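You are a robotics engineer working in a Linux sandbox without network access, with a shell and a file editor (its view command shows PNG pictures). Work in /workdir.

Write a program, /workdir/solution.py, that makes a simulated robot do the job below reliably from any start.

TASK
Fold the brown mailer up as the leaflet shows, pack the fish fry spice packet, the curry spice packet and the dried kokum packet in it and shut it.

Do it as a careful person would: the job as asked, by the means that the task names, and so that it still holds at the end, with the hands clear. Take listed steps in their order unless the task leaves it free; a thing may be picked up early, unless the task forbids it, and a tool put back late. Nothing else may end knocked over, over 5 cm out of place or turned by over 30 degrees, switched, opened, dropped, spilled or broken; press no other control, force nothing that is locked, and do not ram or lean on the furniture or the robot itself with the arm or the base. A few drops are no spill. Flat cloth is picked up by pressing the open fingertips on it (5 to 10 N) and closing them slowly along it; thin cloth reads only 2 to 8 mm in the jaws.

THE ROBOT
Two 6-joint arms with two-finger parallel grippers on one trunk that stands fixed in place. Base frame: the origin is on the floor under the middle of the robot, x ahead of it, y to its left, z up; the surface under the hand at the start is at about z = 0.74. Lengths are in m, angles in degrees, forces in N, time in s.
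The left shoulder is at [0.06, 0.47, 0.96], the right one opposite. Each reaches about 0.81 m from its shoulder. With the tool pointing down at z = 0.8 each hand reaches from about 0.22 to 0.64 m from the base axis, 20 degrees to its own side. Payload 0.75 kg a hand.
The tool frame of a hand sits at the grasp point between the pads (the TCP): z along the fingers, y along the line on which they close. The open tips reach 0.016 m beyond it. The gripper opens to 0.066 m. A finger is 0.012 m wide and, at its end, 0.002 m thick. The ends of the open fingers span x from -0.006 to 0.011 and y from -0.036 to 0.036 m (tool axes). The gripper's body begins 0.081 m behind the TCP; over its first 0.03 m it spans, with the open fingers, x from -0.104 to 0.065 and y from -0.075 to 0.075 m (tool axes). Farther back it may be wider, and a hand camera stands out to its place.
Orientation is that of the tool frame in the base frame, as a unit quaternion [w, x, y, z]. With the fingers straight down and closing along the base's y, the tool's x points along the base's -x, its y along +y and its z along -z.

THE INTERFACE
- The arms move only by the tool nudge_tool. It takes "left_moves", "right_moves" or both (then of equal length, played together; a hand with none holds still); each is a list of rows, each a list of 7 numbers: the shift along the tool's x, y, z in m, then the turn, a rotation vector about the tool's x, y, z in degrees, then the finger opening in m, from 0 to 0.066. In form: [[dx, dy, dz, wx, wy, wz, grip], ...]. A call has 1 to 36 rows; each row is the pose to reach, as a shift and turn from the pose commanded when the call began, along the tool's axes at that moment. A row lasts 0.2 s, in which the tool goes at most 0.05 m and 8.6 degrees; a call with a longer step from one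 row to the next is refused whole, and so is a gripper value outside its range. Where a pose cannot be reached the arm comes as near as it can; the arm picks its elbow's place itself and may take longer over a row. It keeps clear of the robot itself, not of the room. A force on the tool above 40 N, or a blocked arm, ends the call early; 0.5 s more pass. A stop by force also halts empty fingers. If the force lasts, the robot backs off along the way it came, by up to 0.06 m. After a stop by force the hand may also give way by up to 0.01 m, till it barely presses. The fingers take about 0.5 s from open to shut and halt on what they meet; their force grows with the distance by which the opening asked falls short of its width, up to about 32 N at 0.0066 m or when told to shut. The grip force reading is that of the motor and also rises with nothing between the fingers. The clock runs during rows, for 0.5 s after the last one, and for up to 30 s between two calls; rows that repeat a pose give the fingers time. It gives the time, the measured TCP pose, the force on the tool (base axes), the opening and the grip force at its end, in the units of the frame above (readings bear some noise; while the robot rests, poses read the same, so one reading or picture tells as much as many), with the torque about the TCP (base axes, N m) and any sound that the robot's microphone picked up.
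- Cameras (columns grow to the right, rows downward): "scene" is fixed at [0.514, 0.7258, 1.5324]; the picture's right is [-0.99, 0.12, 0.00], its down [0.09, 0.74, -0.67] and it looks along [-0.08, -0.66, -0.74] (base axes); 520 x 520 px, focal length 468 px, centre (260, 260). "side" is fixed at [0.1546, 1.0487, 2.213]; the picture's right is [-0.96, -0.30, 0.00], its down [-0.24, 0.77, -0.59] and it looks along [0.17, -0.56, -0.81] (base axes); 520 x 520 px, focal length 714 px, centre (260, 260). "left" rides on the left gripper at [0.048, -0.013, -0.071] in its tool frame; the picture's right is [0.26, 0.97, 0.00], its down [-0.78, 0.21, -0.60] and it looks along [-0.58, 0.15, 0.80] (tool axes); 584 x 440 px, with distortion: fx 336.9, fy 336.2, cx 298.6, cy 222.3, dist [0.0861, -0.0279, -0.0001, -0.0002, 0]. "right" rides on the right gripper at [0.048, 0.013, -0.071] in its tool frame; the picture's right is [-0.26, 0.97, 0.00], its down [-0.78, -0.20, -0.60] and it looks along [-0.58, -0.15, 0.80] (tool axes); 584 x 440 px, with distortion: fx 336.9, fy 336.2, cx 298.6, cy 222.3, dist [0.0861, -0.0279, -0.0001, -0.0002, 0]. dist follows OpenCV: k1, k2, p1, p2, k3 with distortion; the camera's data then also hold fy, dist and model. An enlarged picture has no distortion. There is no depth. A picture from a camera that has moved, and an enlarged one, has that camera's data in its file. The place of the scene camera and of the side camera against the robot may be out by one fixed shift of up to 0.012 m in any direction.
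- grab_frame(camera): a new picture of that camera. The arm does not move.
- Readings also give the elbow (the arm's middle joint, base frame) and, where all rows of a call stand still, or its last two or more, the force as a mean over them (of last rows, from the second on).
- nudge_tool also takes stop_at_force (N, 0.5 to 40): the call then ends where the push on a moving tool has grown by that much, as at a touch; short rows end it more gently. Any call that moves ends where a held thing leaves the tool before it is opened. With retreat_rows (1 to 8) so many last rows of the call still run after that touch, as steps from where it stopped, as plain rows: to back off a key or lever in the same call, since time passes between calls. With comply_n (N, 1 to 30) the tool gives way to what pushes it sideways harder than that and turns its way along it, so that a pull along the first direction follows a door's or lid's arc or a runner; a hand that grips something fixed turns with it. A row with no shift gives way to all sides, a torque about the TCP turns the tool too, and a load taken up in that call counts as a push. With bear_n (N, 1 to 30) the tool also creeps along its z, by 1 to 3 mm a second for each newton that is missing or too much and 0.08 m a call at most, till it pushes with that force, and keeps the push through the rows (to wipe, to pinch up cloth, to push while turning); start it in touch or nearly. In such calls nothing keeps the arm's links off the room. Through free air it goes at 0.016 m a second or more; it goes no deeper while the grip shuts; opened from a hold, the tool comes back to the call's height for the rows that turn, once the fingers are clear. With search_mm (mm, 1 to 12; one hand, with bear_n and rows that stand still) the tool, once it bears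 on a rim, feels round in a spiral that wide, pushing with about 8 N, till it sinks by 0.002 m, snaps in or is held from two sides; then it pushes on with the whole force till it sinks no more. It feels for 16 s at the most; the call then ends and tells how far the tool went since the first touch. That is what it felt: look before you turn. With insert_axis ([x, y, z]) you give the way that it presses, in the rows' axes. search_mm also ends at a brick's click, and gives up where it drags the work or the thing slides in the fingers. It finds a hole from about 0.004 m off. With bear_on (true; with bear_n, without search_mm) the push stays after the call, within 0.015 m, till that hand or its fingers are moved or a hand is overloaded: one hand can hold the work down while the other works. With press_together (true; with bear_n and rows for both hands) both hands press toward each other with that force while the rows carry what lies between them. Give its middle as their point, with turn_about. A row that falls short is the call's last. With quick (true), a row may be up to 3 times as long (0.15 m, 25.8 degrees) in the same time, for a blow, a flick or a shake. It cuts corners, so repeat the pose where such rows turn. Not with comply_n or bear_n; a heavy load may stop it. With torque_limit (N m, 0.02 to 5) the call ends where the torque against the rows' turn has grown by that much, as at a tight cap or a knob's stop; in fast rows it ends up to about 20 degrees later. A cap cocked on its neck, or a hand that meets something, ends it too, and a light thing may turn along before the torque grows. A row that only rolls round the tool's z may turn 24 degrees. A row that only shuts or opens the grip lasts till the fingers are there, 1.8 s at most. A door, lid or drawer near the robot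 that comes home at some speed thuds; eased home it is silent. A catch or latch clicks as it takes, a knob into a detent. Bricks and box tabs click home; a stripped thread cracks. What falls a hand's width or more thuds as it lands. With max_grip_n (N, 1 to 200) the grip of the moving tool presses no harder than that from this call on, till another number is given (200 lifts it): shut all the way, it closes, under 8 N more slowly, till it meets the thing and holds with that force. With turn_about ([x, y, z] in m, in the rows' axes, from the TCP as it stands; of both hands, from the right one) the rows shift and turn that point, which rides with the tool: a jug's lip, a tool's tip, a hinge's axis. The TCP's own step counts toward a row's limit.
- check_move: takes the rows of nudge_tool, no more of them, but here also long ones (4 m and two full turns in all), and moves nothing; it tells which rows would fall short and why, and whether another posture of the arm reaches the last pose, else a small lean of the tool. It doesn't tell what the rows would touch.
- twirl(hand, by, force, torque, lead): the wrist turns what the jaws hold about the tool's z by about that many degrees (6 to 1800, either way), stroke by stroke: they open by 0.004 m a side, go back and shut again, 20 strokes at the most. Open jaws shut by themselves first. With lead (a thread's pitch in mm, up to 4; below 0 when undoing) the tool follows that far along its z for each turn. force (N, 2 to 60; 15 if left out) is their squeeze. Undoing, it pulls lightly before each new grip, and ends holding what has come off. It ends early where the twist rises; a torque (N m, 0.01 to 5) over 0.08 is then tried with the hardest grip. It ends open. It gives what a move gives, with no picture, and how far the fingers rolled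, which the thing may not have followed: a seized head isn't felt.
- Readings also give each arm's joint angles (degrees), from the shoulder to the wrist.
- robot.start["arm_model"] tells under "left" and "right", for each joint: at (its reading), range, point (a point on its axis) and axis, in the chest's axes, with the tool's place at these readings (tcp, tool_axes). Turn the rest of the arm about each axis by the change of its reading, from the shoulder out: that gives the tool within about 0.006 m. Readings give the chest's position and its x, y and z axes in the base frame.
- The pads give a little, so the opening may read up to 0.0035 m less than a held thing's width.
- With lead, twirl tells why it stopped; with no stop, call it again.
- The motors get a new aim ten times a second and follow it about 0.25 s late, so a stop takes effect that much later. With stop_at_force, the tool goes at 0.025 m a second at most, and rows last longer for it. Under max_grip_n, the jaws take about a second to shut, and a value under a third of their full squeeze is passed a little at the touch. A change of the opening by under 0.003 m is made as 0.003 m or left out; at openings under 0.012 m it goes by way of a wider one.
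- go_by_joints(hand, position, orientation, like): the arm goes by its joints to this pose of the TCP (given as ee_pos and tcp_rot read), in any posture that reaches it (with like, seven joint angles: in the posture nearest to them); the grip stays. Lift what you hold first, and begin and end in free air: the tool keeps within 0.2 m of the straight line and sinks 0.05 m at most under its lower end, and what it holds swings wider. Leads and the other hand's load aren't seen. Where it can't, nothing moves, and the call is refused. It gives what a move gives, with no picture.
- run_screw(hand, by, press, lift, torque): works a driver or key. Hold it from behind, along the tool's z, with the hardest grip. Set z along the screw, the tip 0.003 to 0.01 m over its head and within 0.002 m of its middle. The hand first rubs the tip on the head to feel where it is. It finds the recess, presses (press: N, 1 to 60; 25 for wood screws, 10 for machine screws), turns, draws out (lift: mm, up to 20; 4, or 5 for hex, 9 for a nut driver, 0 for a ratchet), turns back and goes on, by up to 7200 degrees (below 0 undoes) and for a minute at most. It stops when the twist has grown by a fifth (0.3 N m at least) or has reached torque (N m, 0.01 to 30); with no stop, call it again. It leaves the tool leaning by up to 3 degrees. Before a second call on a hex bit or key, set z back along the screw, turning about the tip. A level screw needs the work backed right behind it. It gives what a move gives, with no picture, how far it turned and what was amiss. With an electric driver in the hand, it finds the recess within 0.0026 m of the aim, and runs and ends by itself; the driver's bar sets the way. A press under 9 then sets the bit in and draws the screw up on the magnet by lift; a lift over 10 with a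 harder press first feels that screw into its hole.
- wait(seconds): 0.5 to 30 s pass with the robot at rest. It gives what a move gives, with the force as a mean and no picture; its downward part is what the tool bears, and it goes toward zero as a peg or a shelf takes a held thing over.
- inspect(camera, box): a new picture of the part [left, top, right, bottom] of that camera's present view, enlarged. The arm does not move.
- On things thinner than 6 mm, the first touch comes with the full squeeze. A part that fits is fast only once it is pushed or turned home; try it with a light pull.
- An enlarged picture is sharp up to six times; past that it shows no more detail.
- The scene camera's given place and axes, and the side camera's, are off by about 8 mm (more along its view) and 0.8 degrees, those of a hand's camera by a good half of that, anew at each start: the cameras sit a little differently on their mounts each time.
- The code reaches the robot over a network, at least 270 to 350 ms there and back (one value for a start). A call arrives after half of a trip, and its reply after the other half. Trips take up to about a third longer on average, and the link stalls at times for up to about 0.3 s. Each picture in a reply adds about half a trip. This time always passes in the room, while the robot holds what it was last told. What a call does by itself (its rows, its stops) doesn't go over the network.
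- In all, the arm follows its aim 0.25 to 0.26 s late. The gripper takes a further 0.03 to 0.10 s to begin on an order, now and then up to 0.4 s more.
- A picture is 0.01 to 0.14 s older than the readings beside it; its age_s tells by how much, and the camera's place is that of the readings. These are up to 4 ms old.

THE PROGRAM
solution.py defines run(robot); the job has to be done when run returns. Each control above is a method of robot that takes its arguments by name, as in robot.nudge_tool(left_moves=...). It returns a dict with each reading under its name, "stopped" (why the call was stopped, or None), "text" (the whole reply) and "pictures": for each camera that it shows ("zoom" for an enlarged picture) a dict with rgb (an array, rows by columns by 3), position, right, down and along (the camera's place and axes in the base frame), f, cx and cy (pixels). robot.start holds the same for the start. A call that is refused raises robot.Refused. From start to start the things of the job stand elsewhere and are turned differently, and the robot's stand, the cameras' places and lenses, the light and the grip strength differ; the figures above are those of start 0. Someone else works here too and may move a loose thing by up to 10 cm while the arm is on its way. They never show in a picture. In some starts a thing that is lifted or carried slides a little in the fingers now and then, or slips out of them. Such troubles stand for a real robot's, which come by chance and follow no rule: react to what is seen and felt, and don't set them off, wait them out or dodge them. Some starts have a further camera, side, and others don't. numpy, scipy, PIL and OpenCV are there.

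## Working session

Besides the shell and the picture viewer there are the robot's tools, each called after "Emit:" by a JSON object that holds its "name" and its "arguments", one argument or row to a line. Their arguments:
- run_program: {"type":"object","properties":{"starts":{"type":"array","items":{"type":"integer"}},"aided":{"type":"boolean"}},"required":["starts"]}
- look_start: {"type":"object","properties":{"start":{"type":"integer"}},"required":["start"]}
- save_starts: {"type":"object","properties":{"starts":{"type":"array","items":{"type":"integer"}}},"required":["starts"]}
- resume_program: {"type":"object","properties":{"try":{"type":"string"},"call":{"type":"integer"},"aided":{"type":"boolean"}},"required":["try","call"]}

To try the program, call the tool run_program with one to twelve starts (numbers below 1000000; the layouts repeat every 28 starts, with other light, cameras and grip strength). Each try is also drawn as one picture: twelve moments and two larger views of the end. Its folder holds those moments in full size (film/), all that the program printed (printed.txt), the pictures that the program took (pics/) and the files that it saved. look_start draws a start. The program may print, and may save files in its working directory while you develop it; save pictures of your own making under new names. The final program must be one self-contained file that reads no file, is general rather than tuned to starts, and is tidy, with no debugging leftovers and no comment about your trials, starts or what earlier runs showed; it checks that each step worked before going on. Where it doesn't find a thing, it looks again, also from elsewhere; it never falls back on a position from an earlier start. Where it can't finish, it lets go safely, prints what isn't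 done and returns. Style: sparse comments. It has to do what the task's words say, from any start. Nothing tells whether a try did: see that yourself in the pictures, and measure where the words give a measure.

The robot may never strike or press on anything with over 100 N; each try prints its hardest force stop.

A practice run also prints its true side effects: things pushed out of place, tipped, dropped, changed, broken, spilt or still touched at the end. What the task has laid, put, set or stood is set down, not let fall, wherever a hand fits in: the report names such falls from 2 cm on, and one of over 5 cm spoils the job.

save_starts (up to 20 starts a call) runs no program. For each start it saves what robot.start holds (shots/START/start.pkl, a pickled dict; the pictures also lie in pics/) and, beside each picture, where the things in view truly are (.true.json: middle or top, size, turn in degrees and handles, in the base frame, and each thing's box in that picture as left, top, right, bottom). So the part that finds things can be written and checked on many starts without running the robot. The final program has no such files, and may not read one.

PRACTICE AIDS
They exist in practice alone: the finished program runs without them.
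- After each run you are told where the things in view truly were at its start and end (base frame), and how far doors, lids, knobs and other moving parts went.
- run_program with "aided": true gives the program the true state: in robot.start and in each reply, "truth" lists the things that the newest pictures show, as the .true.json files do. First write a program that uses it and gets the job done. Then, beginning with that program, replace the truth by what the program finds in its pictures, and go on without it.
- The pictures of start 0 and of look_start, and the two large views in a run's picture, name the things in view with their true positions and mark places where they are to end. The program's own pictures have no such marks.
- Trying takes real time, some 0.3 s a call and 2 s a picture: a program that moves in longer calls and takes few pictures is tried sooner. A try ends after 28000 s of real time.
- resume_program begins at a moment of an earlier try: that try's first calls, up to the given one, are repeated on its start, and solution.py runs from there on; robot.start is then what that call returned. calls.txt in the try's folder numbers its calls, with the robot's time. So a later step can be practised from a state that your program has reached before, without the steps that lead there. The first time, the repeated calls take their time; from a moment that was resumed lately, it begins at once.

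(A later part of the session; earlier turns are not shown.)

```bash
cd /workdir; ls; wc -l src/*.py; cat src/m_steps.py
```

```text
lg
mk.sh
nt
old
pics
runs
shots
solution.py
src
start0
tools
view
zm
  281 src/a_core.py
   52 src/b_model.py
  364 src/c_sight.py
   58 src/d_packets.py
  668 src/m_steps.py
   75 src/z_dev.py
 1498 total


# ---------------------------------------------------------------- the job

class Job:
    """Points and leans are given in the mailer's frame for the left hand, and are mirrored for the right."""

    def __init__(self, robot):
        self.rig = Rig(robot)
        self.left, self.right = self.rig.left, self.rig.right
        self.scene = Scene(self.rig)
        self.spots, self.packed = {}, []

    def place(self, point, pose=None):
        x, y, yaw = self.scene.pose if pose is None else pose
        return np.array([x, y, TABLE]) + rot_z(yaw) @ point

    def local(self, point):
        return rot_z(-self.scene.pose[2]) @ (point - self.place((0, 0, 0)))

    def towards(self, arm, vector):
        return rot_z(self.scene.pose[2]) @ (np.array(vector, float) * [1, arm.side, 1])

    def at(self, arm, point, lean, grip=0.0, finger=0):
        """Pose with one fingertip, or the middle between both, at a point."""
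        mirror = np.diag([1, arm.side, 1])
        axes = rot_z(self.scene.pose[2]) @ mirror @ (tool(*lean) if np.ndim(lean) == 1 else lean) @ mirror
        return self.place(mirror @ point) - axes @ (TIP + [0, arm.side * finger * grip / 2, 0]), axes, grip

    def view(self, arm, point, heading, slant, distance):
        spot = self.place(np.array(point) * [1, arm.side, 1])
        return arm.viewing(spot, self.scene.pose[2] + arm.side * heading, slant, distance)

    def look(self, arm, *view, still=False, **options):
        if view:
            arm.travel(self.view(arm, *view))
        if not still:
            self.scene.loosen()
        return self.scene.look(arm, **options)

    def press(self, poses, force):
        """Bring hands down on what lies at their poses and keep them pressing: {arm: pose}."""
        poses = {arm: (p + UP * lowest(axes), axes, grip) for arm, (p, axes, grip) in poses.items()}
        self.rig.go({arm: [(p + UP * 0.008, *rest)] for arm, (p, *rest) in poses.items()})
        self.rig.go({arm: [pose] for arm, pose in poses.items()}, push=-UP * force, step=0.004)
        for _ in range(3):
            gaps = {arm: max(0, arm.aim[0][2] - arm.read()[0][2]) for arm in poses}
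            if max(gaps.values()) < 0.002:
                return
            self.rig.go({arm: [arm.shifted(-UP * gap)] for arm, gap in gaps.items()}, push=-UP * force)

    def hold(self, arm, point, lean, force=18):
        pose = self.at(arm, point, lean)
        arm.travel((pose[0] + UP * 0.09, *pose[1:]))
        self.press({arm: pose}, force)

    def leave(self, *arms, height=0.1):
        self.rig.go({arm: [(arm.read()[0] + UP * z, *arm.aim[1:]) for z in (0, 0.004, height)] for arm in arms})

    def slide(self, goal, left_pins, right_pins):
        """Pin flat parts of the mailer with both hands and move it to goal (x, y, yaw)."""
        start = self.scene.pose
        steps = np.linspace(start, start + 1.1 * (goal - start), 5)
        paths = {}
        for arm, pins in ((self.left, left_pins), (self.right, right_pins)):
            for pin in pins:
                path = [arm.pointing(self.place([*pin, 2 * HALF], step)) for step in steps]
                if all(p[0] > 0.25 and arm.solve(p, axes) is not None for p, axes, _ in path):
                    paths[arm] = path
                    break
            else:
                raise Trouble('the mailer is out of reach')
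        self.rig.travel({arm: (path[0][0] + UP * 0.09, *path[0][1:]) for arm, path in paths.items()})
        self.press({arm: path[0] for arm, path in paths.items()}, 9)
        moves = {arm: (arm.sent, []) for arm in paths}
        heights = {arm: arm.read()[0][2] - path[0][0][2] - lowest(path[0][1]) for arm, path in paths.items()}
        for i in range(5):
            for arm, path in paths.items():
                p, axes, grip = path[i]
                way = (path[max(i, 1)][0] - path[max(i, 1) - 1][0]) * [1, 1, 0]
                moves[arm][1].extend(arm.rows([(p + UP * (heights[arm] + lowest(axes)), axes, grip)], step=0.01,
                                              push=9 * (0.55 * way / (np.linalg.norm(way) + 0.002) - UP), dwell=0.2))
            count = max(len(rows) for _, rows in moves.values())
            for _, rows in moves.values():
                rows.extend(rows[-1:] * (count - len(rows)))
        self.rig.play(moves)
        self.leave(*paths)
        self.scene.expect_pose(goal, 0.005 + 0.15 * np.linalg.norm((goal - start)[:2]), 2 + 0.15 * abs(goal - start)[2])

    def near(self, goal):
        return np.abs((self.scene.pose - goal) / [0.012, 0.01, 4]).max() < 1

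    def pry(self, edge, length, angle):
        """Slide an open left fingertip along the table against a flat flap's edge and lift that by friction."""
        arm, way = self.left, self.towards(self.left, (0, -1, 0))
        p, axes, _ = self.at(arm, (*edge, 0), (-90, 7, -90), OPEN, 1)
        goal = self.place((*edge, 0))

        def pose(ahead, height):
            return p + way * ahead + UP * height, axes, OPEN

        arm.travel(pose(-0.011, 0.07))
        arm.go(pose(-0.011, 0.02), pose(-0.009, 0.008), step=0.015)
        arm.go(pose(-0.007, 0), push=-UP * 4, step=0.003)
        floor = min(0.001, (arm.tip(1) - goal)[2])
        L = []; rec = lambda: L.append('%.1f/%.1f' % tuple((arm.tip(1) - goal) @ np.column_stack([way, UP]) * 1e3)); rec()  #dev
        arm.go(pose(0, floor), push=way * 8 - UP * 3.5, step=0.002, dwell=0.2)
        rec()  #dev
        ahead, start, rows = np.clip((arm.tip(1) - goal) @ way, 0, 0.004), arm.sent, []
        for a in np.radians(np.r_[0, 4, 9:angle:8, angle]):
            rows += arm.rows([pose(ahead + length * (1 - np.cos(a)), floor + length * np.sin(a))],
                             push=7 * (way * np.cos(a) - UP * np.sin(a)))
        self.rig.play({arm: (start, rows)})
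        rec(); self.mark('pried ' + ' '.join(L))  #dev
        arm.go(arm.shifted(-way * 0.004 + UP * 0.002), arm.shifted(-way * 0.025 + UP * 0.02))

    def lift_flap(self, creases, edge, length, angle):
        """Pry a flap on the left up until its creases stay bent."""
        view = (*edge, 0), -45, 45, 0.22
        for _ in range(4):
            self.pry(edge, length, angle)
            self.look(self.left, *view, **{name: (0, 24 / len(creases)) for name in creases})
            if sum(self.scene.angles[name] for name in creases) > 15:
                return
        raise Trouble('a flap stays flat on the table')

    def find(self):
        self.scene.expect_pose((0.35, 0.18, 0), 0.1, 30)
        self.right.jump((np.array([0.3, -0.2, 1.0]), tool(45), OPEN))
        self.left.jump(self.view(self.left, (0.04, 0, 0), -35, 25, 0.42))
        self.look(self.left, search=True)
        self.look(self.left, (0.05, 0, 0), -80, 50, 0.3, still=True)
        self.look(self.left, (0.08, 0.03, 0), 0, 40, 0.26, still=True)
        self.left.travel(self.view(self.left, (0.05, 0, 0), -60, 45, 0.4))
        yaw = self.scene.pose[2]
        self.look(self.right, (0.03, 0.05, 0), yaw - 90, 55, 0.3, still=True)
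        self.look(self.right, (0.03, 0.08, 0), yaw - 35, 45, 0.27, still=True)

    def square_up(self):
        goal = np.array([np.clip(self.scene.pose[0] - 0.02, 0.295, 0.34), 0.25, 0])
        for _ in range(4):
            if self.near(goal):
                return
            self.slide(goal, [(0.175, 0.12), (0.09, 0.12), (0, 0.14)], [(0, -0.215), (0, -0.14), (0.088, -0.12), (0, -0.07)])
            self.look(self.left, (0.08, 0.05, 0), -50, 35, 0.32, search=True)

    def by_flap(self, name, point, skew, roll=-90, **angles):
        """Pose of the left hand that pinches a flap on the left, for these crease angles."""
        axes, shift = frames(angles)[name]
        return self.at(self.left, axes @ [*point, 0] + shift, axes @ tool(skew - 90, 90, roll))

    def by_wing(self, *stations):
        return [self.by_flap('lwing', (0.18, 0.12), -max(0, back + lid - 30) / 2, back=back, lid=lid, lwing=wing)
                for back, lid, wing in stations]

    def pinch(self, pose):
        """Take a flap on the left between the fingertips, coming from the left."""
        arm, (p, axes, _) = self.left, pose
        away = self.towards(arm, (0, 0.045, 0))
        arm.travel((p + away + UP * 0.04, axes, 0.036))
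        arm.go((p + away, axes, 0.036), (p, axes, 0.036), step=0.015)
        arm.go((p, axes, 0.0), dwell=0.4)
        self.mark('pinched %.1f' % (arm.width() * 1e3))  #dev

    def unpinch(self, *poses):
        arm = self.left
        self.mark('farthest')  #dev
        arm.go(*poses, step=0.02)
        arm.go(arm.shifted(grip=0.036))
        arm.go(arm.shifted(self.towards(arm, (0, 0.07, 0.03))))

    def lead(self, there, dwell, back):
        """Pinch a flap at the first pose, lead it there, pause, and let it go on the way back."""
        self.pinch(there[0])
        self.left.go(*there[1:], step=0.02, dwell=dwell)
        self.unpinch(*back)

    def lift_wing(self):
        self.hold(self.right, (0.09, 0.12, 0.003), (-58, 42, 0))
        self.look(self.left)
        self.lift_flap(['lwing'], (0.182, 0.1555), 0.0631, 54)
        self.leave(self.right, height=0.03)

    def raise_back(self):
        self.hold(self.right, (max(-0.01, 0.305 - self.scene.pose[0]), 0.05, 0.003), (-50, 42, 0))
        self.look(self.left)
        self.lead(self.by_wing((0, 0, 45), (20, 7, 40), (45, 7, 30), (70, 3, 20), (100, -10, 10)), 2,
                  self.by_wing((70, -5, 15), (50, -3, 20)))
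        self.leave(self.right)
        self.scene.expect(8, lid=-3, lwing=10)
        self.look(self.left, (0.06, 0.03, 0.04), -60, 50, 0.32, back=(0, 25, 45))

    def move_out(self):
        goal = np.array([0.39, 0.25, -6])
        for _ in range(3):
            if self.near(goal):
                return
            self.slide(goal, [(0, 0.225)], [(0, -0.215)])
            self.look(self.left, (0.04, 0.03, 0.04), -60, 50, 0.32)

    def set_back(self):
        self.hold(self.right, (-0.028, 0.06, 0.003), (-62, 45, 0))
        self.look(self.left)
        now = self.scene.angles
        self.lead(self.by_wing((now['back'], now['lid'], 22), (75, -5, 15), (92, -12, 10), (112, -30, 5), (132, -48, 0), (158, -68, -10)),
                  8, self.by_wing((135, -58, -10), (110, -48, -10), (84, -35, -5)))
        self.leave(self.right, height=0.04)
        self.scene.expect(10, lid=-30, lwing=0, rwing=-5, lbe=-15, rbe=-15)
        self.look(self.left, (0.04, 0.03, 0.05), -60, 55, 0.32, back=(45, 65, 82))
        zoom(self)  #dev

    def pushing(self, arm, angles, name, edge, depth, lean, grip, finger, aside=0):
        """Pose in which a finger's flank bears on a panel's free edge, or its tip on the panel's outer face."""
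        axes, shift = frames(angles)[name]
        heading, tilt = lean
        flank = tool(heading, tilt + (5 if finger > 0 else -20))[:, 2]
        way = flank if flank @ axes[:, 2] < 0 else axes @ rot_z(heading)[:, 0]
        tip = axes @ [*edge, -HALF] + shift + depth * way - 0.003 * (finger < 0) * tool(heading, tilt + 90)[:, 2]
        return self.at(arm, tip, rot_y(-aside) @ tool(heading, tilt, -90), grip, finger)

    def sweep_front(self):
        arm = self.left
        path = [self.pushing(arm, {'front': a}, 'front', (-0.125, -0.025), min(0.014, 0.0735 * np.radians(a) - 0.005),
                             (0, np.interp(a, (50, 135), (6, 28))), np.interp(a, (70, 120), (OPEN, 0.03)), 1)
                for a in np.linspace(self.scene.angles['front'], 146, 12)]
        start = path[0][0] + self.towards(arm, (-0.008, 0, 0))
        arm.travel((start + UP * 0.06, *path[0][1:]))
        arm.go((start, *path[0][1:]), step=0.02)
        arm.go(*path, step=0.015, dwell=6)
        self.mark('front held')  #dev
        arm.go(*path[:3:-1], (path[4][0] + self.towards(arm, (-0.01, 0, 0.07)), *path[4][1:]), step=0.02)

    def lift_front(self):
        def by_ear(*stations):
            return [self.by_flap('lfe', (-0.092, 0.123), 0.6 * front, front=front, lfe=ear) for front, ear in stations]

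        self.hold(self.right, (0.018, 0.068, 0.003), (-76, 46, 0))
        self.look(self.left, (-0.06, 0.1, 0), -60, 40, 0.26)
        self.lift_flap(['lfe'], (-0.085, 0.148), 0.048, 66)
        self.lead(by_ear((0, 50), (25, 50), (50, 45), (68, 35)), 1, by_ear((45, 30), (32, 28)))
        self.scene.expect(8, lfe=22)
        self.look(self.left, (-0.06, 0.03, 0.02), -70, 45, 0.26, front=(0, 28))

    def raise_front(self):
        self.leave(self.right, height=0.01)
        self.press({self.right: self.at(self.right, (0.024, 0.093, 0.003), (-76, 45, 0))}, 18)
        self.look(self.left)
        self.sweep_front()
        self.leave(self.right, height=0.002)
        self.right.go(self.right.shifted(self.towards(self.right, (0, 0.09, 0.06))))
        self.scene.expect(15, lfe=-10, rfe=-15)
        self.look(self.left, (-0.01, 0.03, 0.04), -70, 50, 0.3, front=(15, 40, 60, 82))
        zoom(self)  #dev

    def hold_front(self):
        arm, lean = self.right, (-90, 45, 0)
        p, axes, grip = self.at(arm, on(self.scene.angles, 'front', -0.107, 0.065), lean, 0.05)
        arm.travel((p - 0.05 * axes[:, 2], axes, grip))
        arm.go((p, axes, grip))
        pose = self.at(arm, (-0.0515, 0.065, 0.056), lean)
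        arm.go(pose, step=0.004, dwell=0.6)
        arm.go(pose, push=-UP * 8)
        self.scene.expect(3, front=88)
        self.scene.expect_pose()
        self.look(self.left, (0, 0.07, 0.03), -80, 50, 0.27)

    def fold_in(self, arm, crease, axes, finger, radii):
        """Push a side flap round its crease with one finger and pinch it flat; tell whether both layers were felt."""
        def pose(inside, outside, grip, finger):
            return self.at(arm, crease + axes @ [inside, outside, 0], axes @ tool(-90, 50, 0), grip, finger)

        def station(angle, radius, gap):
            c, s = np.cos(np.radians(angle)), np.sin(np.radians(angle))
            inside = radius * s - 0.004 * c
            return pose(finger * inside, radius * c + 0.004 * s, max(0, inside + gap), finger)

        path = [station(a, np.interp(a, (45, 110), radii), 0.014) for a in (-45, -10, 20, 45, 70, 90, 110)]
        path.append(station(135, radii[1] - 0.005, 0.008))
        out = self.towards(arm, (0, 0.05, 0.02))
        arm.travel((path[0][0] + out, *path[0][1:]))
        arm.go(*path, step=0.012)
        arm.go(pose(finger * 0.0015, -0.016, 0.0, 0), step=0.006, dwell=1)
        self.mark('flap pinched %.1f' % (arm.width() * 1e3))  #dev
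        double = 0.0035 < arm.width() < 0.008
        arm.go(*path[:4:-1], (path[5][0] + out, *path[5][1:]), step=0.012)
        self.mark('flap free')  #dev
        return double

    def fold_ears(self, arm, *view):
        for end, name in ((1, arm.name[0] + 'be'), (-1, arm.name[0] + 'fe')):
            for _ in range(3):
< truncated lines 313-391 >
...    self.rig.clicks = 0
        for upper in (0.103, 0.105, 0.101):
            offset = self.drag_home(arm)
            if not self.rig.clicks:
                self.press_home(arm, upper, offset)
            if self.rig.clicks:
                name = arm.name[0]
                self.scene.expect(0.5, **{name + 'out': 90, name + 'top': 82, name + 'in': 97.5, name + 'fe': 89.5, name + 'be': 89.5})
                self.scene.expect(1, front=89, back=88.5)
                return
        raise Trouble(f'the {arm.name} side wall does not latch')

    def left_side(self):
        arm = self.left
        self.look(arm, (0, 0.17, 0), -80, 35, 0.27)
        self.lift_flap(['ltop', 'lin'], (-0.026, 0.2555), 0.0757, 70)
        self.roll_over(arm, (0, 26, 30, 0), (0, 40, 30, 0), (0, 55, 30, 0), (25, 60, 30, 0), (50, 60, 25, 0.02))

    def left_latch(self):
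        self.latch(self.left)
        self.left.go(self.left.shifted(UP * 0.04), self.left.shifted(self.towards(self.left, (0, 0.04, 0.06))))
        self.right.go(self.right.shifted(grip=0.03))
        self.right.go(self.right.shifted(-0.09 * self.right.aim[1][:, 2]))

    def take_wall(self):
        """Take the mailer by its finished left wall."""
        arm = self.left
        self.look(arm, (0, 0, 0.03), -70, 35, 0.3)
        arm.travel(self.astride(arm, 0.1, 0.11, 0.036))
        arm.go(self.astride(arm, 0.1, 0.04, 0.036), step=0.015)
        arm.go(self.astride(arm, 0.1, 0.04), dwell=0.4)
        self.mark('wall held %.1f' % (arm.width() * 1e3))  #dev
        if not 0.005 < arm.width() < 0.013:
            raise Trouble('the left wall is not in the grip')
        self.held = arm.read()[0] - arm.aim[0]
        self.carry(self.scene.pose)

    def carry(self, goal, tip=0):
        """Move the mailer by its left wall to goal, and stand it there or tip it on its left edge."""
        arm, start, edge = self.left, self.scene.pose, np.array([0, 0.1045, 0])
        turn = rot([-np.radians(tip), 0, 0])
        point = edge + turn @ ([-0.018, 0.1, 0.04] - edge) + UP * self.held[2]
        path = []
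        for pose in np.linspace(start, goal, 4)[1:]:
            self.scene.expect_pose(pose)
            path.append(self.at(arm, point, turn @ rot_y(-6) @ tool(-90, 0, -90)))
        if tip or np.any(goal != start):
            arm.go(*[(p + UP * 0.002, *rest) for p, *rest in path], step=0.015, turn=3, dwell=0.2)
        if not tip:
            arm.go(path[-1], push=-UP * 8, step=0.002)
        self.mark('carried')  #dev

    def right_ears(self):
        arm = self.right
        self.carry(np.array([0.36, 0.25, -4]))
        self.look(arm, (0, 0.09, 0.03), -70, 55, 0.25)
        self.fold_ears(arm, (0, 0.09, 0.03), -70, 55, 0.25)
        self.look(arm, (0, 0.13, 0.02), -80, 55, 0.27)

    def raise_right(self):
        """Tip the mailer so that a finger gets under its right flap, and bend that up."""
        arm = self.right

        def under(y, z):
            return self.at(arm, (-0.018, y, z), tool(-90, 42, -90))

        self.carry(self.scene.pose, 12)
        arm.travel(under(0.28, 0.08))
        arm.go(under(0.265, 0.024), under(0.232, 0.022), under(0.228, 0.046), step=0.012)
        self.mark('under')  #dev
        self.carry(self.scene.pose)
        path = self.rolling(arm, [(30, 14, 42, 0), (45, 25, 42, 0), (60, 45, 42, 0)], 0.03)
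        arm.go(*path, step=0.012, dwell=0.6)
        self.mark('raised')  #dev
        arm.go(*path[1::-1], under(0.27, 0.08), step=0.02)
        self.scene.expect(8, rtop=2, rin=15)
        self.look(arm, (0, 0.14, 0.04), -40, 50, 0.28, rout=(0, 30))

    def right_side(self):
        arm = self.right
        arm.travel((np.array([0.3, -0.22, 0.95]), tool(45), OPEN))
        self.carry(np.array([0.33, 0.11, 2]))
        self.left.go(self.left.shifted(grip=0.036))
        self.leave(self.left, height=0.07)
        self.look(self.left, (0, -0.04, 0.04), -80, 40, 0.3)
        self.hold(self.left, (-0.01, 0.091, 0.072), (-75, 55, 0), 12)
        self.look(arm, (0, 0.1, 0.04), -40, 45, 0.28)
        now = self.scene.angles
        self.roll_over(arm, (now['rout'], now['rtop'] + now['rin'], 30, 0), (45, 45, 28, 0), (55, 58, 22, 0.02))

    def right_latch(self):
        self.latch(self.right)
        self.leave(self.left, self.right, height=0.07)
        zoom(self)  #dev

    def glance(self, point, *view):
        """Look at a part of the table with the right hand and note the packets there."""
        self.right.travel(self.right.viewing(np.array(point), *view))
        self.scene.snap(self.right)
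        fits = {name: self.scene.packet(name, TABLE + 0.012) for name in PACKETS if name not in self.packed}
        self.spots.update({name: spot for name, (spot, share) in fits.items()
                           if share > (0.7 if name in self.spots else 0.45)})
        note('glance', *['%s %.2f %s' % (k[:4], s, '' if x is None else terr(k, x)) for k, (x, s) in fits.items()])  #dev
        return fits

    def handling(self, spot):
        """Heading, tilt and pose for taking a packet, and the pose for laying it in; None where it is out of reach.

        The fingers do not fit down to the mailer's floor, so a low packet is held near one end and set on the other.
        """
        arm, floor = self.right, 2 * HALF + PACKET[2] * len(self.packed)
        options = []
        for heading, end, lean, extra in product((spot[3], spot[3] + 180), (1, -1), (14, 18, 22, 26, 30), (0, 0.008, 0.016)):
            height = max(0.038, floor + 0.0065) + extra
            pitch = np.degrees(np.arcsin((height - floor - 0.0065) / 0.078))
            tilt, along = lean - end * pitch, end * (0.028 if pitch > 1 else 0.01)
            tips = (spot[:3] + rot_z(heading) @ [along, 0, -0.001], self.place((0, along, height)))
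            take, lay = ((tip - axes @ TIP, axes, 0.0)
                         for tip, axes in zip(tips, (tool(heading, tilt), tool(self.scene.pose[2] + 90, lean))))
            joints = [arm.solve(p + UP * z, axes) for p, axes, _ in (take, lay) for z in (0, 0.1)]
            if (all(q is not None and q[2] > 28 and q[4] > 18 for q in joints) and tilt < 42
                    and take[0][0] - 0.11 * take[1][0, 2] > 0.255):
                cost = abs(tilt) + lean + 3000 * extra + 0.1 * abs(joints[0][5] - joints[2][5])
                options.append((cost, heading, tilt, take, lay))
        return min(options, key=lambda option: option[0])[1:] if options else None

    def locate(self, name):
        """Find a packet, and measure it from close by with the hand turned as for taking it."""
        for overview in ((0.47, -0.24), (0.36, -0.2), (0.5, -0.4), (0.56, -0.1), (0.33, -0.42), (0.4, 0.05)):
            if name not in self.spots:
                self.glance((*overview, TABLE), 30, 27, 0.42)
            for _ in range(3):
                if name not in self.spots:
                    break
                guess = self.spots.pop(name)
                heading, tilt = (self.handling(guess) or (30, 20))[:2]
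                spot, share = self.glance(guess[:3], heading, tilt + 27, 0.23)[name]
                if share > 0.75 and np.linalg.norm(spot[:2] - guess[:2]) < 0.03:
                    return self.spots.pop(name)
        raise Trouble(f'the {name} packet is not to be seen')

    def pull(self, spot):
        """Drag a packet towards the right shoulder with a fingertip."""
        arm = self.right
        way = (arm.shoulder - spot[:3]) * [1, 1, 0]
        way /= np.linalg.norm(way)
        pose = arm.pointing(spot[:3] + UP * PACKET[2] / 2)
        arm.travel((pose[0] + UP * 0.06, *pose[1:]))
        self.press({arm: pose}, 5)
        arm.go(arm.shifted(way * 0.075), push=2.5 * way - 5 * UP, step=0.008)
        self.leave(arm)

    def take(self, pose):
        """Grasp a packet and lift it; tell whether it is held."""
        arm, (p, axes, _) = self.right, pose
        arm.travel((p - axes[:, 2] * 0.05, axes, OPEN))
        arm.go((p - axes[:, 2] * 0.018, axes, OPEN), step=0.015, dwell=0.2)
        arm.settle()
        arm.go((p, axes, OPEN), step=0.005)
        self.mark('down %s' % ((arm.read()[0] - pose[0]) @ axes * 1e3).round(1))  #dev
        if arm.read()[0][2] < p[2] + 0.005:
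            arm.grip(0, 18)
        self.mark('gripped %.1f' % (arm.width() * 1e3))  #dev
        if not self.holding():
            arm.grip(OPEN)
        arm.go(arm.shifted(UP * 0.02), arm.shifted(UP * 0.065), step=0.02)
        return self.holding()

    def holding(self):
        return 0.048 < self.right.width() < 0.061

    def lay(self, pose):
        """Carry the held packet in from the right, past the lid, and set it down in the mailer."""
        arm, (p, axes, _) = self.right, pose
        above = p + UP * (TABLE + 0.13 - (p + axes @ TIP)[2])
        beside = above + self.towards(arm, (-0.01, 0.22, 0))
        arm.go(*arm.route((beside, axes, 0.0)), (above, axes, 0.0), step=0.045, turn=8.4)
        if self.holding():
            arm.go((p + UP * 0.03, axes, 0.0), step=0.02)
            arm.settle()
            arm.go((p, axes, 0.0), step=0.006)
            self.mark('laid %s w %.1f' % (((arm.read()[0] - pose[0]) * 1e3).round(1), arm.width() * 1e3))  #dev
        arm.grip(0.061)
        arm.go((above, axes, 0.061), step=0.02)

    def inside(self, name):
        """Look into the mailer and tell whether the packet lies there."""
        self.look(self.right, (0, 0, 0.03), -80, 35, 0.27)
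        spot, share = self.scene.packet(name, TABLE + 0.011 + PACKET[2] * len(self.packed))
        note('inside', name, share, '' if spot is None else terr(name, spot), tpack(name))  #dev
        return share > 0.3 and np.all(np.abs(self.local(spot[:3])) < [0.04, 0.07, 0.065])

    def pack(self):
        arm = self.right
        self.spots, self.packed = {}, []  #dev
        self.rig.travel({self.left: self.view(self.left, (0, 0.1, 0.03), -80, 50, 0.36),
                         arm: self.view(arm, (0, 0, 0.03), -80, 35, 0.27)})
        self.look(arm)
        waiting, postponed = list(PACKETS), set()
        for _ in range(10):
            name = waiting[0]
            arm.travel(self.view(arm, (0, 0.2, 0.03), -60, 30, 0.3))
            spot = self.locate(name)
            plan = self.handling(spot)
            x, y, _ = self.local(spot[:3])
            if plan is None or -0.13 < x < 0.2 and y > -0.17:
                if name in postponed or len(waiting) == 1:
                    self.pull(spot)
                else:
                    postponed.add(name)
                    waiting.append(waiting.pop(0))
                continue
            if self.take(plan[2]):
                self.lay(plan[3])
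            if self.inside(name):
                self.packed.append(waiting.pop(0))
            if not waiting:
                zoom(self)  #dev
                return
        raise Trouble(f'the {waiting[0]} packet is not in the mailer')

    def hold_wall(self, arm):
        self.hold(arm, (-0.015, 0.091, 0.072), (-75, 55, 0), 12)

    def fold_tuck(self):
        def by_tuck(*stations):
            return [self.by_flap('tuck', (0.264, 0.066), 0, 90, back=89, lid=lid, tuck=tuck) for lid, tuck in stations]

        self.hold_wall(self.right)
        self.look(self.left, (0.08, 0.03, 0.13), -45, 65, 0.3)
        lid, tuck = self.scene.angles['lid'], self.scene.angles['tuck']
        self.lead(by_tuck((lid, tuck), (lid + 10, 30), (-8, 60), (4, 95), (16, 130)), 3, by_tuck((8, 100), (3, 75)))
        self.scene.expect(8, lid=3, lwing=-5)
        self.look(self.left, (0.04, 0.03, 0.12), -55, 70, 0.3, tuck=(0, 45, 70, 90))
        zoom(self)  #dev

    def fold_wing(self, arm):
        name = arm.name[0] + 'wing'
        for _ in range(3):
            now = self.scene.angles
            lid = max(now['lid'] + 4, 3)
            crease = on({**now, 'lid': lid}, 'lid', 0.172, 0.0924)
            if self.fold_in(arm, crease, rot_y(90 - now['back'] - lid), -1, (0.052, 0.036)):
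                self.scene.expect(2, **{name: 94, 'lid': lid - 4})
                return
            self.scene.expect(8, lid=lid)
            self.look(arm, (0.04, 0.05, 0.11), -55, 70, 0.28, **{name: (0, 30, 70)})
        raise Trouble(f'the {arm.name} wing does not fold in')

    def left_wing(self):
        self.fold_wing(self.left)
        self.leave(self.right, height=0.03)

    def right_wing(self):
        self.hold_wall(self.left)
        self.look(self.right, (0.04, 0.05, 0.11), -55, 70, 0.28)
        self.fold_wing(self.right)
        self.leave(self.left, height=0.03)
        zoom(self)  #dev

    def ridge(self, lid, tuck, on_lid, on_tuck, gap=0.0):
        """Pose of the left hand with one fingertip on the lid's outer face and the other on the tuck flap's."""
        angles = {'back': 89, 'lid': lid, 'tuck': tuck}
        a, b = (on(angles, name, 0.224 + x, 0.02, -0.003 - gap) for name, x in (('lid', -on_lid), ('tuck', on_tuck)))
        lean = rot_y(-np.degrees(np.arctan2(a[2] - b[2], a[0] - b[0]))) @ tool(-90, np.interp(lid, (0, 40), (35, 8)), 0)
        return self.at(self.left, a, lean, min(OPEN, np.linalg.norm(a - b)), 1)

    def on_lid(self, lid, back, turn):
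        return self.at(self.left, on({'back': 89, 'lid': lid}, 'lid', 0.224 - back, 0.02, -0.004),
                       rot_y(turn) @ tool(-90, 8, 0), OPEN, 1)

    def shut(self):
        arm = self.left
        self.look(arm, (0.02, 0.05, 0.11), -65, 65, 0.28)
        lid, tuck = self.scene.angles['lid'], self.scene.angles['tuck']
        p, axes, grip = self.ridge(lid, tuck, 0.02, 0.035, 0.007)
        arm.travel((p - 0.06 * axes[:, 2] + UP * 0.03, axes, grip))
        arm.go((p - 0.03 * axes[:, 2], axes, grip), (p, axes, grip), step=0.015)
        self.mark('astride')  #dev
        arm.go(*(self.ridge(*station) for station in ((15, tuck, 0.025, 0.036), (28, 95, 0.032, 0.038), (38, 116, 0.036, 0.038))),
               step=0.008, turn=5)
        self.mark('tuck in')  #dev
        for station in ((50, 116, 0.036, 0.038), (66, 111, 0.036, 0.035)):
            arm.go(self.ridge(*station), push=-UP * 2.5, step=0.005)
            self.mark((station, (arm.read()[0] - arm.aim[0]).round(3)))  #dev
        for station in ((73, 0.036, -12), (82, 0.036, 0), (91, 0.036, 8)):
            arm.go(self.on_lid(*station), push=-UP * 3, step=0.006, turn=4)
            self.mark((station, (arm.read()[0] - arm.aim[0]).round(3)))  #dev
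        arm.go(arm.aim, push=-UP * 10, dwell=2)
        self.mark('pressed %d' % self.rig.clicks)  #dev
        self.leave(arm)
        self.mark('left')  #dev
        self.scene.expect(5, tuck=90, lwing=92, rwing=92)
        self.look(arm, (0, 0.03, 0.07), -55, 55, 0.28, lid=(30, 60, 75, 90))
        zoom(self)  #dev

    STAGES = (find, square_up, lift_wing, raise_back, move_out, set_back, lift_front, raise_front, hold_front, left_ears,
              left_side, left_latch, take_wall, right_ears, raise_right, right_side, right_latch, pack,
              fold_tuck, left_wing, right_wing, shut)
```

```bash
cd /workdir; cat src/a_core.py src/b_model.py
```

```text
"""Folds a roll-end mailer, packs three packets into it and shuts it."""
import re
from itertools import product

import cv2
import numpy as np
from scipy.linalg import block_diag
from scipy.ndimage import gaussian_filter1d, minimum_filter1d
from scipy.optimize import least_squares
from scipy.spatial.transform import Rotation

TABLE = 0.74
OPEN = 0.066
TIP = np.array([0.0028, 0, 0.016])
UP = np.array([0.0, 0.0, 1.0])


class Trouble(Exception):
    """A step that could not be done."""


def rot(vector):
    return cv2.Rodrigues(np.asarray(vector, float))[0]


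def rotvec(matrix):
    return Rotation.from_matrix(matrix).as_rotvec()


def rot_y(degrees):
    c, s = np.cos(np.radians(degrees)), np.sin(np.radians(degrees))
    return np.array([[c, 0, s], [0, 1, 0], [-s, 0, c]])


def rot_z(degrees):
    c, s = np.cos(np.radians(degrees)), np.sin(np.radians(degrees))
    return np.array([[c, -s, 0], [s, c, 0], [0, 0, 1]])


def tool(heading, tilt=0, roll=0):
    """Tool axes: the fingers lean out of the vertical by tilt, towards heading."""
    return rot_z(heading) @ rot_y(180 - tilt) @ rot_z(roll)


def lowest(axes):
    """How far a fingertip's lowest corner lies under its middle."""
    return np.abs(axes[2, :2]) @ [0.0047, 0.002]


def between(a, b, step, turn):
    """Poses (position, axes, opening) after a, up to b, in even steps."""
    w = rotvec(a[1].T @ b[1])
    n = int(np.ceil(max(1, np.linalg.norm(b[0] - a[0]) / step, np.degrees(np.linalg.norm(w)) / turn)))
    return [(a[0] + (b[0] - a[0]) * t, a[1] @ rot(w * t), a[2] + (b[2] - a[2]) * t)
            for t in np.arange(1, n + 1) / n]


# ---------------------------------------------------------------- arms

class Arm:
    """One arm, with its sag, joint friction and softness allowed for."""

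    UPPER, BEND, FORE, HAND = 0.30594, 11.31, 0.3, 0.1996
    LOW = np.array([-172, -100, 5, -172, 8, -172])
    HIGH = np.array([172, 68, 175, 172, 123, 172])
    STIFFNESS = np.array([1.1, 5.5, 4.3, 1.0, 1.0, 0.2])

    def __init__(self, rig, name):
        self.rig, self.name = rig, name
        self.side = 1 if name == 'left' else -1
        self.shoulder = np.array([0.06, 0.47 * self.side, 0.96])
        self.error = np.zeros(9)
        self.way = np.zeros(6)
        self.reset(min(OPEN, self.width()))

    def reset(self, grip):
        self.sent, self.aim = (*self.reading(), grip), (*self.read(), grip)
        self.q = self.strained = self.joints()
        self.push, self.unsure = np.zeros(3), True

    def reading(self):
        w, x, y, z = self.rig.state[self.name + '_tcp_rot']
        return np.array(self.rig.state[self.name + '_ee_pos']), Rotation.from_quat([x, y, z, w]).as_matrix()

    def read(self, error=None):
        """Where the tool truly is, given the errors of the six joint readings and of the shoulder's place."""
        error = self.error if error is None else error
        p, axes = self.reading()
        (a, plain), (b, true) = self.links(self.joints())[:2], self.links(self.joints() + error[:6])[:2]
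        return p + b - a + error[6:], true @ plain.T @ axes

    def tip(self, finger=0):
        """Where one fingertip, or the middle between both, truly is."""
        p, axes = self.read()
        return p + axes @ (TIP + [0, self.side * finger * self.width() / 2, 0])

    def joints(self):
        return np.delete(self.rig.state[self.name + '_joint angles'], 2)

    def width(self):
        return self.rig.state[self.name + '_width']

    def force(self):
        return np.array(self.rig.state[self.name + '_contact_force'])

    def links(self, q):
        """Tool position and axes, and each joint's point and axis."""
        waist = rot_z(-self.side * q[0])
        upper = waist @ rot_y(q[1])
        fore = upper @ rot_y(q[2])
        rolled = fore @ rot_z(-self.side * q[3])
        axes = rolled @ rot_y(q[4]) @ rot_z(-self.side * q[5])
        elbow = self.shoulder + upper @ [0.06, 0, 0.3]
        wrist = elbow + fore[:, 2] * self.FORE
        points = np.array([self.shoulder, self.shoulder, elbow, wrist, wrist, wrist])
        spins = np.array([-self.side * UP, waist[:, 1], waist[:, 1], -self.side * fore[:, 2],
                          rolled[:, 1], -self.side * axes[:, 2]])
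        return wrist + axes[:, 2] * self.HAND, axes, points, spins

    def solve(self, p, axes, slack=0):
        """Joint readings for a true tool pose, or None; the last joint may stay short by slack."""
        d = p - self.error[6:] - axes[:, 2] * self.HAND - self.shoulder
        span = np.linalg.norm(d)
        if not 0.12 < span < self.UPPER + self.FORE - 0.006:
            return None
        heading = np.degrees(np.arctan2(d[1], d[0]))
        slope = np.degrees(np.arccos(d[2] / span))
        upper, fore = (np.degrees(np.arccos((a * a + span * span - b * b) / (2 * a * span)))
                       for a, b in ((self.UPPER, self.FORE), (self.FORE, self.UPPER)))
        lift = slope - upper - self.BEND
        m = (rot_z(heading) @ rot_y(slope + fore)).T @ axes
        a, b, c = np.degrees([np.arctan2(m[1, 2], m[0, 2]), np.arccos(np.clip(m[2, 2], -1, 1)),
                              np.arctan2(m[2, 1], -m[2, 0])])
        q = np.array([-self.side * heading, lift, slope + fore - lift, -self.side * a, b, -self.side * c])
        q -= self.error[:6]
        q[5] = np.clip(q[5], -170, 170) if abs(q[5]) < 170 + slack else q[5]
        return q if np.all((q > self.LOW) & (q < self.HIGH)) else None

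    def nearest(self, p, axes):
        """Joint readings for a pose, with the tool leaning a little about its tip where that is needed to reach."""
        tip = p + axes @ TIP
        spin = np.cross(axes[:, 2], tip - self.shoulder)
        for lean in np.arange(0, 12, 0.5):
            leaning = rot(spin * np.radians(lean) / np.linalg.norm(spin)) @ axes
            q = self.solve(tip - leaning @ TIP, leaning, 9)
            if q is not None:
                if lean or abs(q[5]) == 170: say('LEAN', self.name, lean, q[5].round(), tip.round(2))  #dev
                return q
        raise Trouble(f'the {self.name} hand cannot reach {p.round(2)}')

    def pointing(self, tip):
        """An easy pose with the shut fingers' tip at a point."""
        out = (tip - self.shoulder)[:2]
        axes = tool(np.degrees(np.arctan2(out[1], out[0])), np.interp(np.linalg.norm(out), (0.45, 0.72), (8, 40)))
        return tip - axes @ TIP, axes, 0.0

    def viewing(self, point, heading, slant, distance):
        """Pose from which the hand's camera sees a point between the open fingers."""
        axes = tool(heading, slant - 27)
        p = point - axes @ (np.array([-0.455, 0.117 * self.side, 0.883]) * distance + [0.048, -0.013 * self.side, -0.071])
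        wrist = p - axes[:, 2] * self.HAND - self.shoulder
        excess = max(0, 1 - np.sqrt(0.58 ** 2 - wrist[2] ** 2) / np.linalg.norm(wrist[:2]))
        return p - wrist * [excess, excess, 0], axes, OPEN

    def command(self, pose, push):
        """The pose to ask for so that the arm rests at pose and pushes with push."""
        q = self.nearest(*pose[:2])
        p, _, points, spins = self.links(q)
        lever = np.cross(spins, p - points)
        strained = q + lever @ push / self.STIFFNESS
        self.way = np.clip(self.way + (strained - self.strained) / 0.1, -1, 1)
        self.q, self.strained = q, strained
        elbow, wrist, hand = (np.hypot(*(x - self.shoulder)[:2]) for x in (points[2], points[3], p))
        load = 0.4 * elbow + 0.4 * wrist + 0.2 * hand
        sag = np.array([0, 3.35 * load, 1.35 * (0.7 * wrist + 0.3 * hand - elbow),
                        -1.5 * lever[3, 2], -lever[4, 2], 0])
        friction = np.array([0.15, 0.05 + 2 * load, 0.43, 0.18, 0.2, 0.18])
        return (*self.links(strained - sag + friction * self.way)[:2], pose[2])

    def rows(self, poses, push=(0, 0, 0), step=0.035, turn=7.5, dwell=0):
        """Rows through the poses; the push goes over evenly into the new one."""
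        path = [self.aim]
        for pose in poses:
            path += between(path[-1], pose, step, turn)
        quick = 3 if step > 0.05 else 1
        rows = [self.sent]
        for i, pose in enumerate(path[1:], 1):
            now = self.push + (np.array(push) - self.push) * i / (len(path) - 1)
            rows += between(rows[-1], self.command(pose, now), 0.049 * quick, 8.5 * quick)
        self.aim, self.sent, self.push = path[-1], rows[-1], np.array(push, float)
        return rows[1:] + rows[-1:] * round(dwell / 0.2)

    def go(self, *poses, **options):
        self.rig.go({self: poses}, **options)

    def settle(self):
        """Work off an error that friction has left, by stepping aside and back."""
        error = self.read()[0] - self.aim[0]
        if np.linalg.norm(error) > 0.002:
            self.go(self.shifted(-error * 0.005 / np.linalg.norm(error)), self.aim, step=0.003)

    def grip(self, opening, force=200):
        self.rig.play({self: (self.sent, self.rows([self.shifted(grip=opening)], self.push, dwell=0.4))}, max_grip_n=force)

    def shifted(self, shift=(0, 0, 0), grip=None):
        return self.aim[0] + shift, self.aim[1], self.aim[2] if grip is None else grip

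    def route(self, pose):
        """Poses on the straight way in joint space to a pose."""
        goal = self.nearest(*pose[:2])
        n = int(np.abs(goal - self.q).max() / 17) + 1
        poses = []
        for t in np.arange(1, n + 1) / n:
            p, axes = self.links(self.q + (goal - self.q) * t + self.error[:6])[:2]
            p += self.error[6:]
            p[2] = max(p[2], min(pose[0][2], self.aim[0][2]))
            poses.append((p, axes, pose[2]))
        return poses

    def travel(self, pose):
        self.rig.travel({self: pose})

    def jump(self, pose):
        """Go by joints, after which the commanded pose is known exactly."""
        p, axes, _ = self.command(pose, np.zeros(3))
        x, y, z, w = map(float, Rotation.from_matrix(axes).as_quat())
        self.rig.state = self.rig.robot.go_by_joints(
            hand=self.name, position=p.tolist(), orientation=[w, x, y, z], like=np.insert(self.q, 2, 0).tolist())
        self.sent, self.aim, self.push = (p, axes, self.aim[2]), (*pose[:2], self.aim[2]), np.zeros(3)
        self.unsure = False
        self.rig.log([self])  #dev


class Rig:
    """The robot's two arms and its latest readings."""

    def __init__(self, robot):
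        self.robot, self.state = robot, robot.start
        self.left, self.right = Arm(self, 'left'), Arm(self, 'right')
        self.clicks = 0

    def play(self, moves, **options):
        """Play the rows of one or both arms: {arm: (pose commanded before, rows)}."""
        count = max(len(rows) for _, rows in moves.values())
        left = {arm: [start] + rows + rows[-1:] * (count - len(rows)) for arm, (start, rows) in moves.items()}
        while count > 0:
            call = {arm.name + '_moves': [
                [*map(float, (*(axes.T @ (q - p)), *np.degrees(rotvec(axes.T @ r)), np.clip(grip, 0, OPEN)))]
                for q, r, grip in rows[:36]] for arm, ((p, axes, _), *rows) in left.items()}
            self.state = self.robot.nudge_tool(**call, **options)
            self.log(moves)  #dev
            self.clicks += 'click' in self.state.get('heard', '')
            for arm in moves:
                arm.unsure |= any(key.startswith(arm.name + ' hand out of reach') for key in self.state)
            stop = self.state['stopped']
            if not stop:
                left = {arm: rows[36:] for arm, rows in left.items()}
            elif 'left the tool' in stop:
                row = int(re.search(r'row (\d+)', stop)[1])
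                left = {arm: left[arm][max(1, row - 1):] if arm in left else [arm.sent] * (count + 2 - max(2, row))
                        for arm in (self.left, self.right)}
                left = {arm: [(*arm.reading(), rows[0][2])] + rows for arm, rows in left.items()}
            else:
                for arm in (self.left, self.right):
                    arm.reset(arm.aim[2])
                raise Trouble('a move was cut short')
            count = min(map(len, left.values())) - 1

    def go(self, paths, push=(0, 0, 0), **options):
        """Move one or both arms through their poses: {arm: poses}."""
        self.play({arm: (arm.sent, arm.rows(poses, push[arm] if isinstance(push, dict) else push, **options))
                   for arm, poses in paths.items()})

    def travel(self, goals):
        """Move one or both arms quickly through free air: {arm: pose}."""
        self.play({arm: (arm.sent, arm.rows(arm.route(pose), step=0.09, turn=22, dwell=0.2))
                   for arm, pose in goals.items()}, quick=True)
        for arm in goals:
            if arm.unsure or np.linalg.norm(arm.read()[0] - arm.aim[0]) > 0.009:
                note('jump', arm.name, arm.unsure, ((arm.read()[0] - arm.aim[0]) * 1e3).round())  #dev
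                arm.jump(arm.aim)


# ---------------------------------------------------------------- the mailer's shape

def die_cut():
    """Panels of the flat blank: parent, a point on the crease, its axis, outline.

    The frame's origin is the middle of the base; x runs from front to back, y to the left.
    """
    def rect(x0, x1, y0, y1):
        return [(x0, y0), (x1, y0), (x1, y1), (x0, y1)]

    panels = {
        'base': (None, None, None, rect(-0.0515, 0.0515, -0.103, 0.103)),
        'front': ('base', (-0.0515, 0), (0, 1), rect(-0.125, -0.0515, -0.1, 0.1)),
        'back': ('base', (0.0515, 0), (0, -1), rect(0.0515, 0.125, -0.1, 0.1)),
        'lid': ('back', (0.125, 0), (0, -1), rect(0.125, 0.224, -0.0924, 0.0924)),
        'tuck': ('lid', (0.224, 0), (0, -1), [(0.224, -0.088), (0.272, -0.088), (0.286, -0.082), (0.292, -0.068),
                                              (0.292, 0.068), (0.286, 0.082), (0.272, 0.088), (0.224, 0.088)]),
    }
    ear = [(0.0545, 0.1), (0.1225, 0.1), (0.1225, 0.12), (0.105, 0.148), (0.0545, 0.148)]
    for n, s in (('l', 1), ('r', -1)):
        for name, parent, outline in (
                ('fe', 'front', [(-x, y) for x, y in ear]),
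                ('be', 'back', ear),
                ('out', 'base', rect(-0.053, 0.053, 0.1032, 0.1763)),
                ('top', n + 'out', rect(-0.049, 0.049, 0.1763, 0.1833)),
                ('in', n + 'top', [(-0.049, 0.1833), (0.049, 0.1833), (0.0465, 0.2555), (-0.0465, 0.2555)]),
                ('wing', 'lid', [(0.127, 0.0924), (0.217, 0.0924), (0.194, 0.156), (0.17, 0.155), (0.143, 0.126)])):
            panels[n + name] = (parent, (0, s * outline[0][1]), (s, 0), [(x, s * y) for x, y in outline])
    return panels


PANELS = die_cut()
HALF = 0.0015


def frames(angles):
    """Turn and shift of each panel, for crease angles in degrees."""
    result = {'base': (np.eye(3), UP * HALF)}
    for name, (parent, point, axis, _) in PANELS.items():
        if parent:
            axes, shift = result[parent]
            turn, point = rot(np.radians(angles.get(name, 0)) * np.array([*axis, 0])), np.array([*point, 0])
            result[name] = (axes @ turn, shift + axes @ (point - turn @ point))
    return result


def on(angles, name, x, y, z=0.0):
    """Where a point of the flat blank gets to."""
    axes, shift = frames(angles)[name]
    return axes @ [x, y, z] + shift
```

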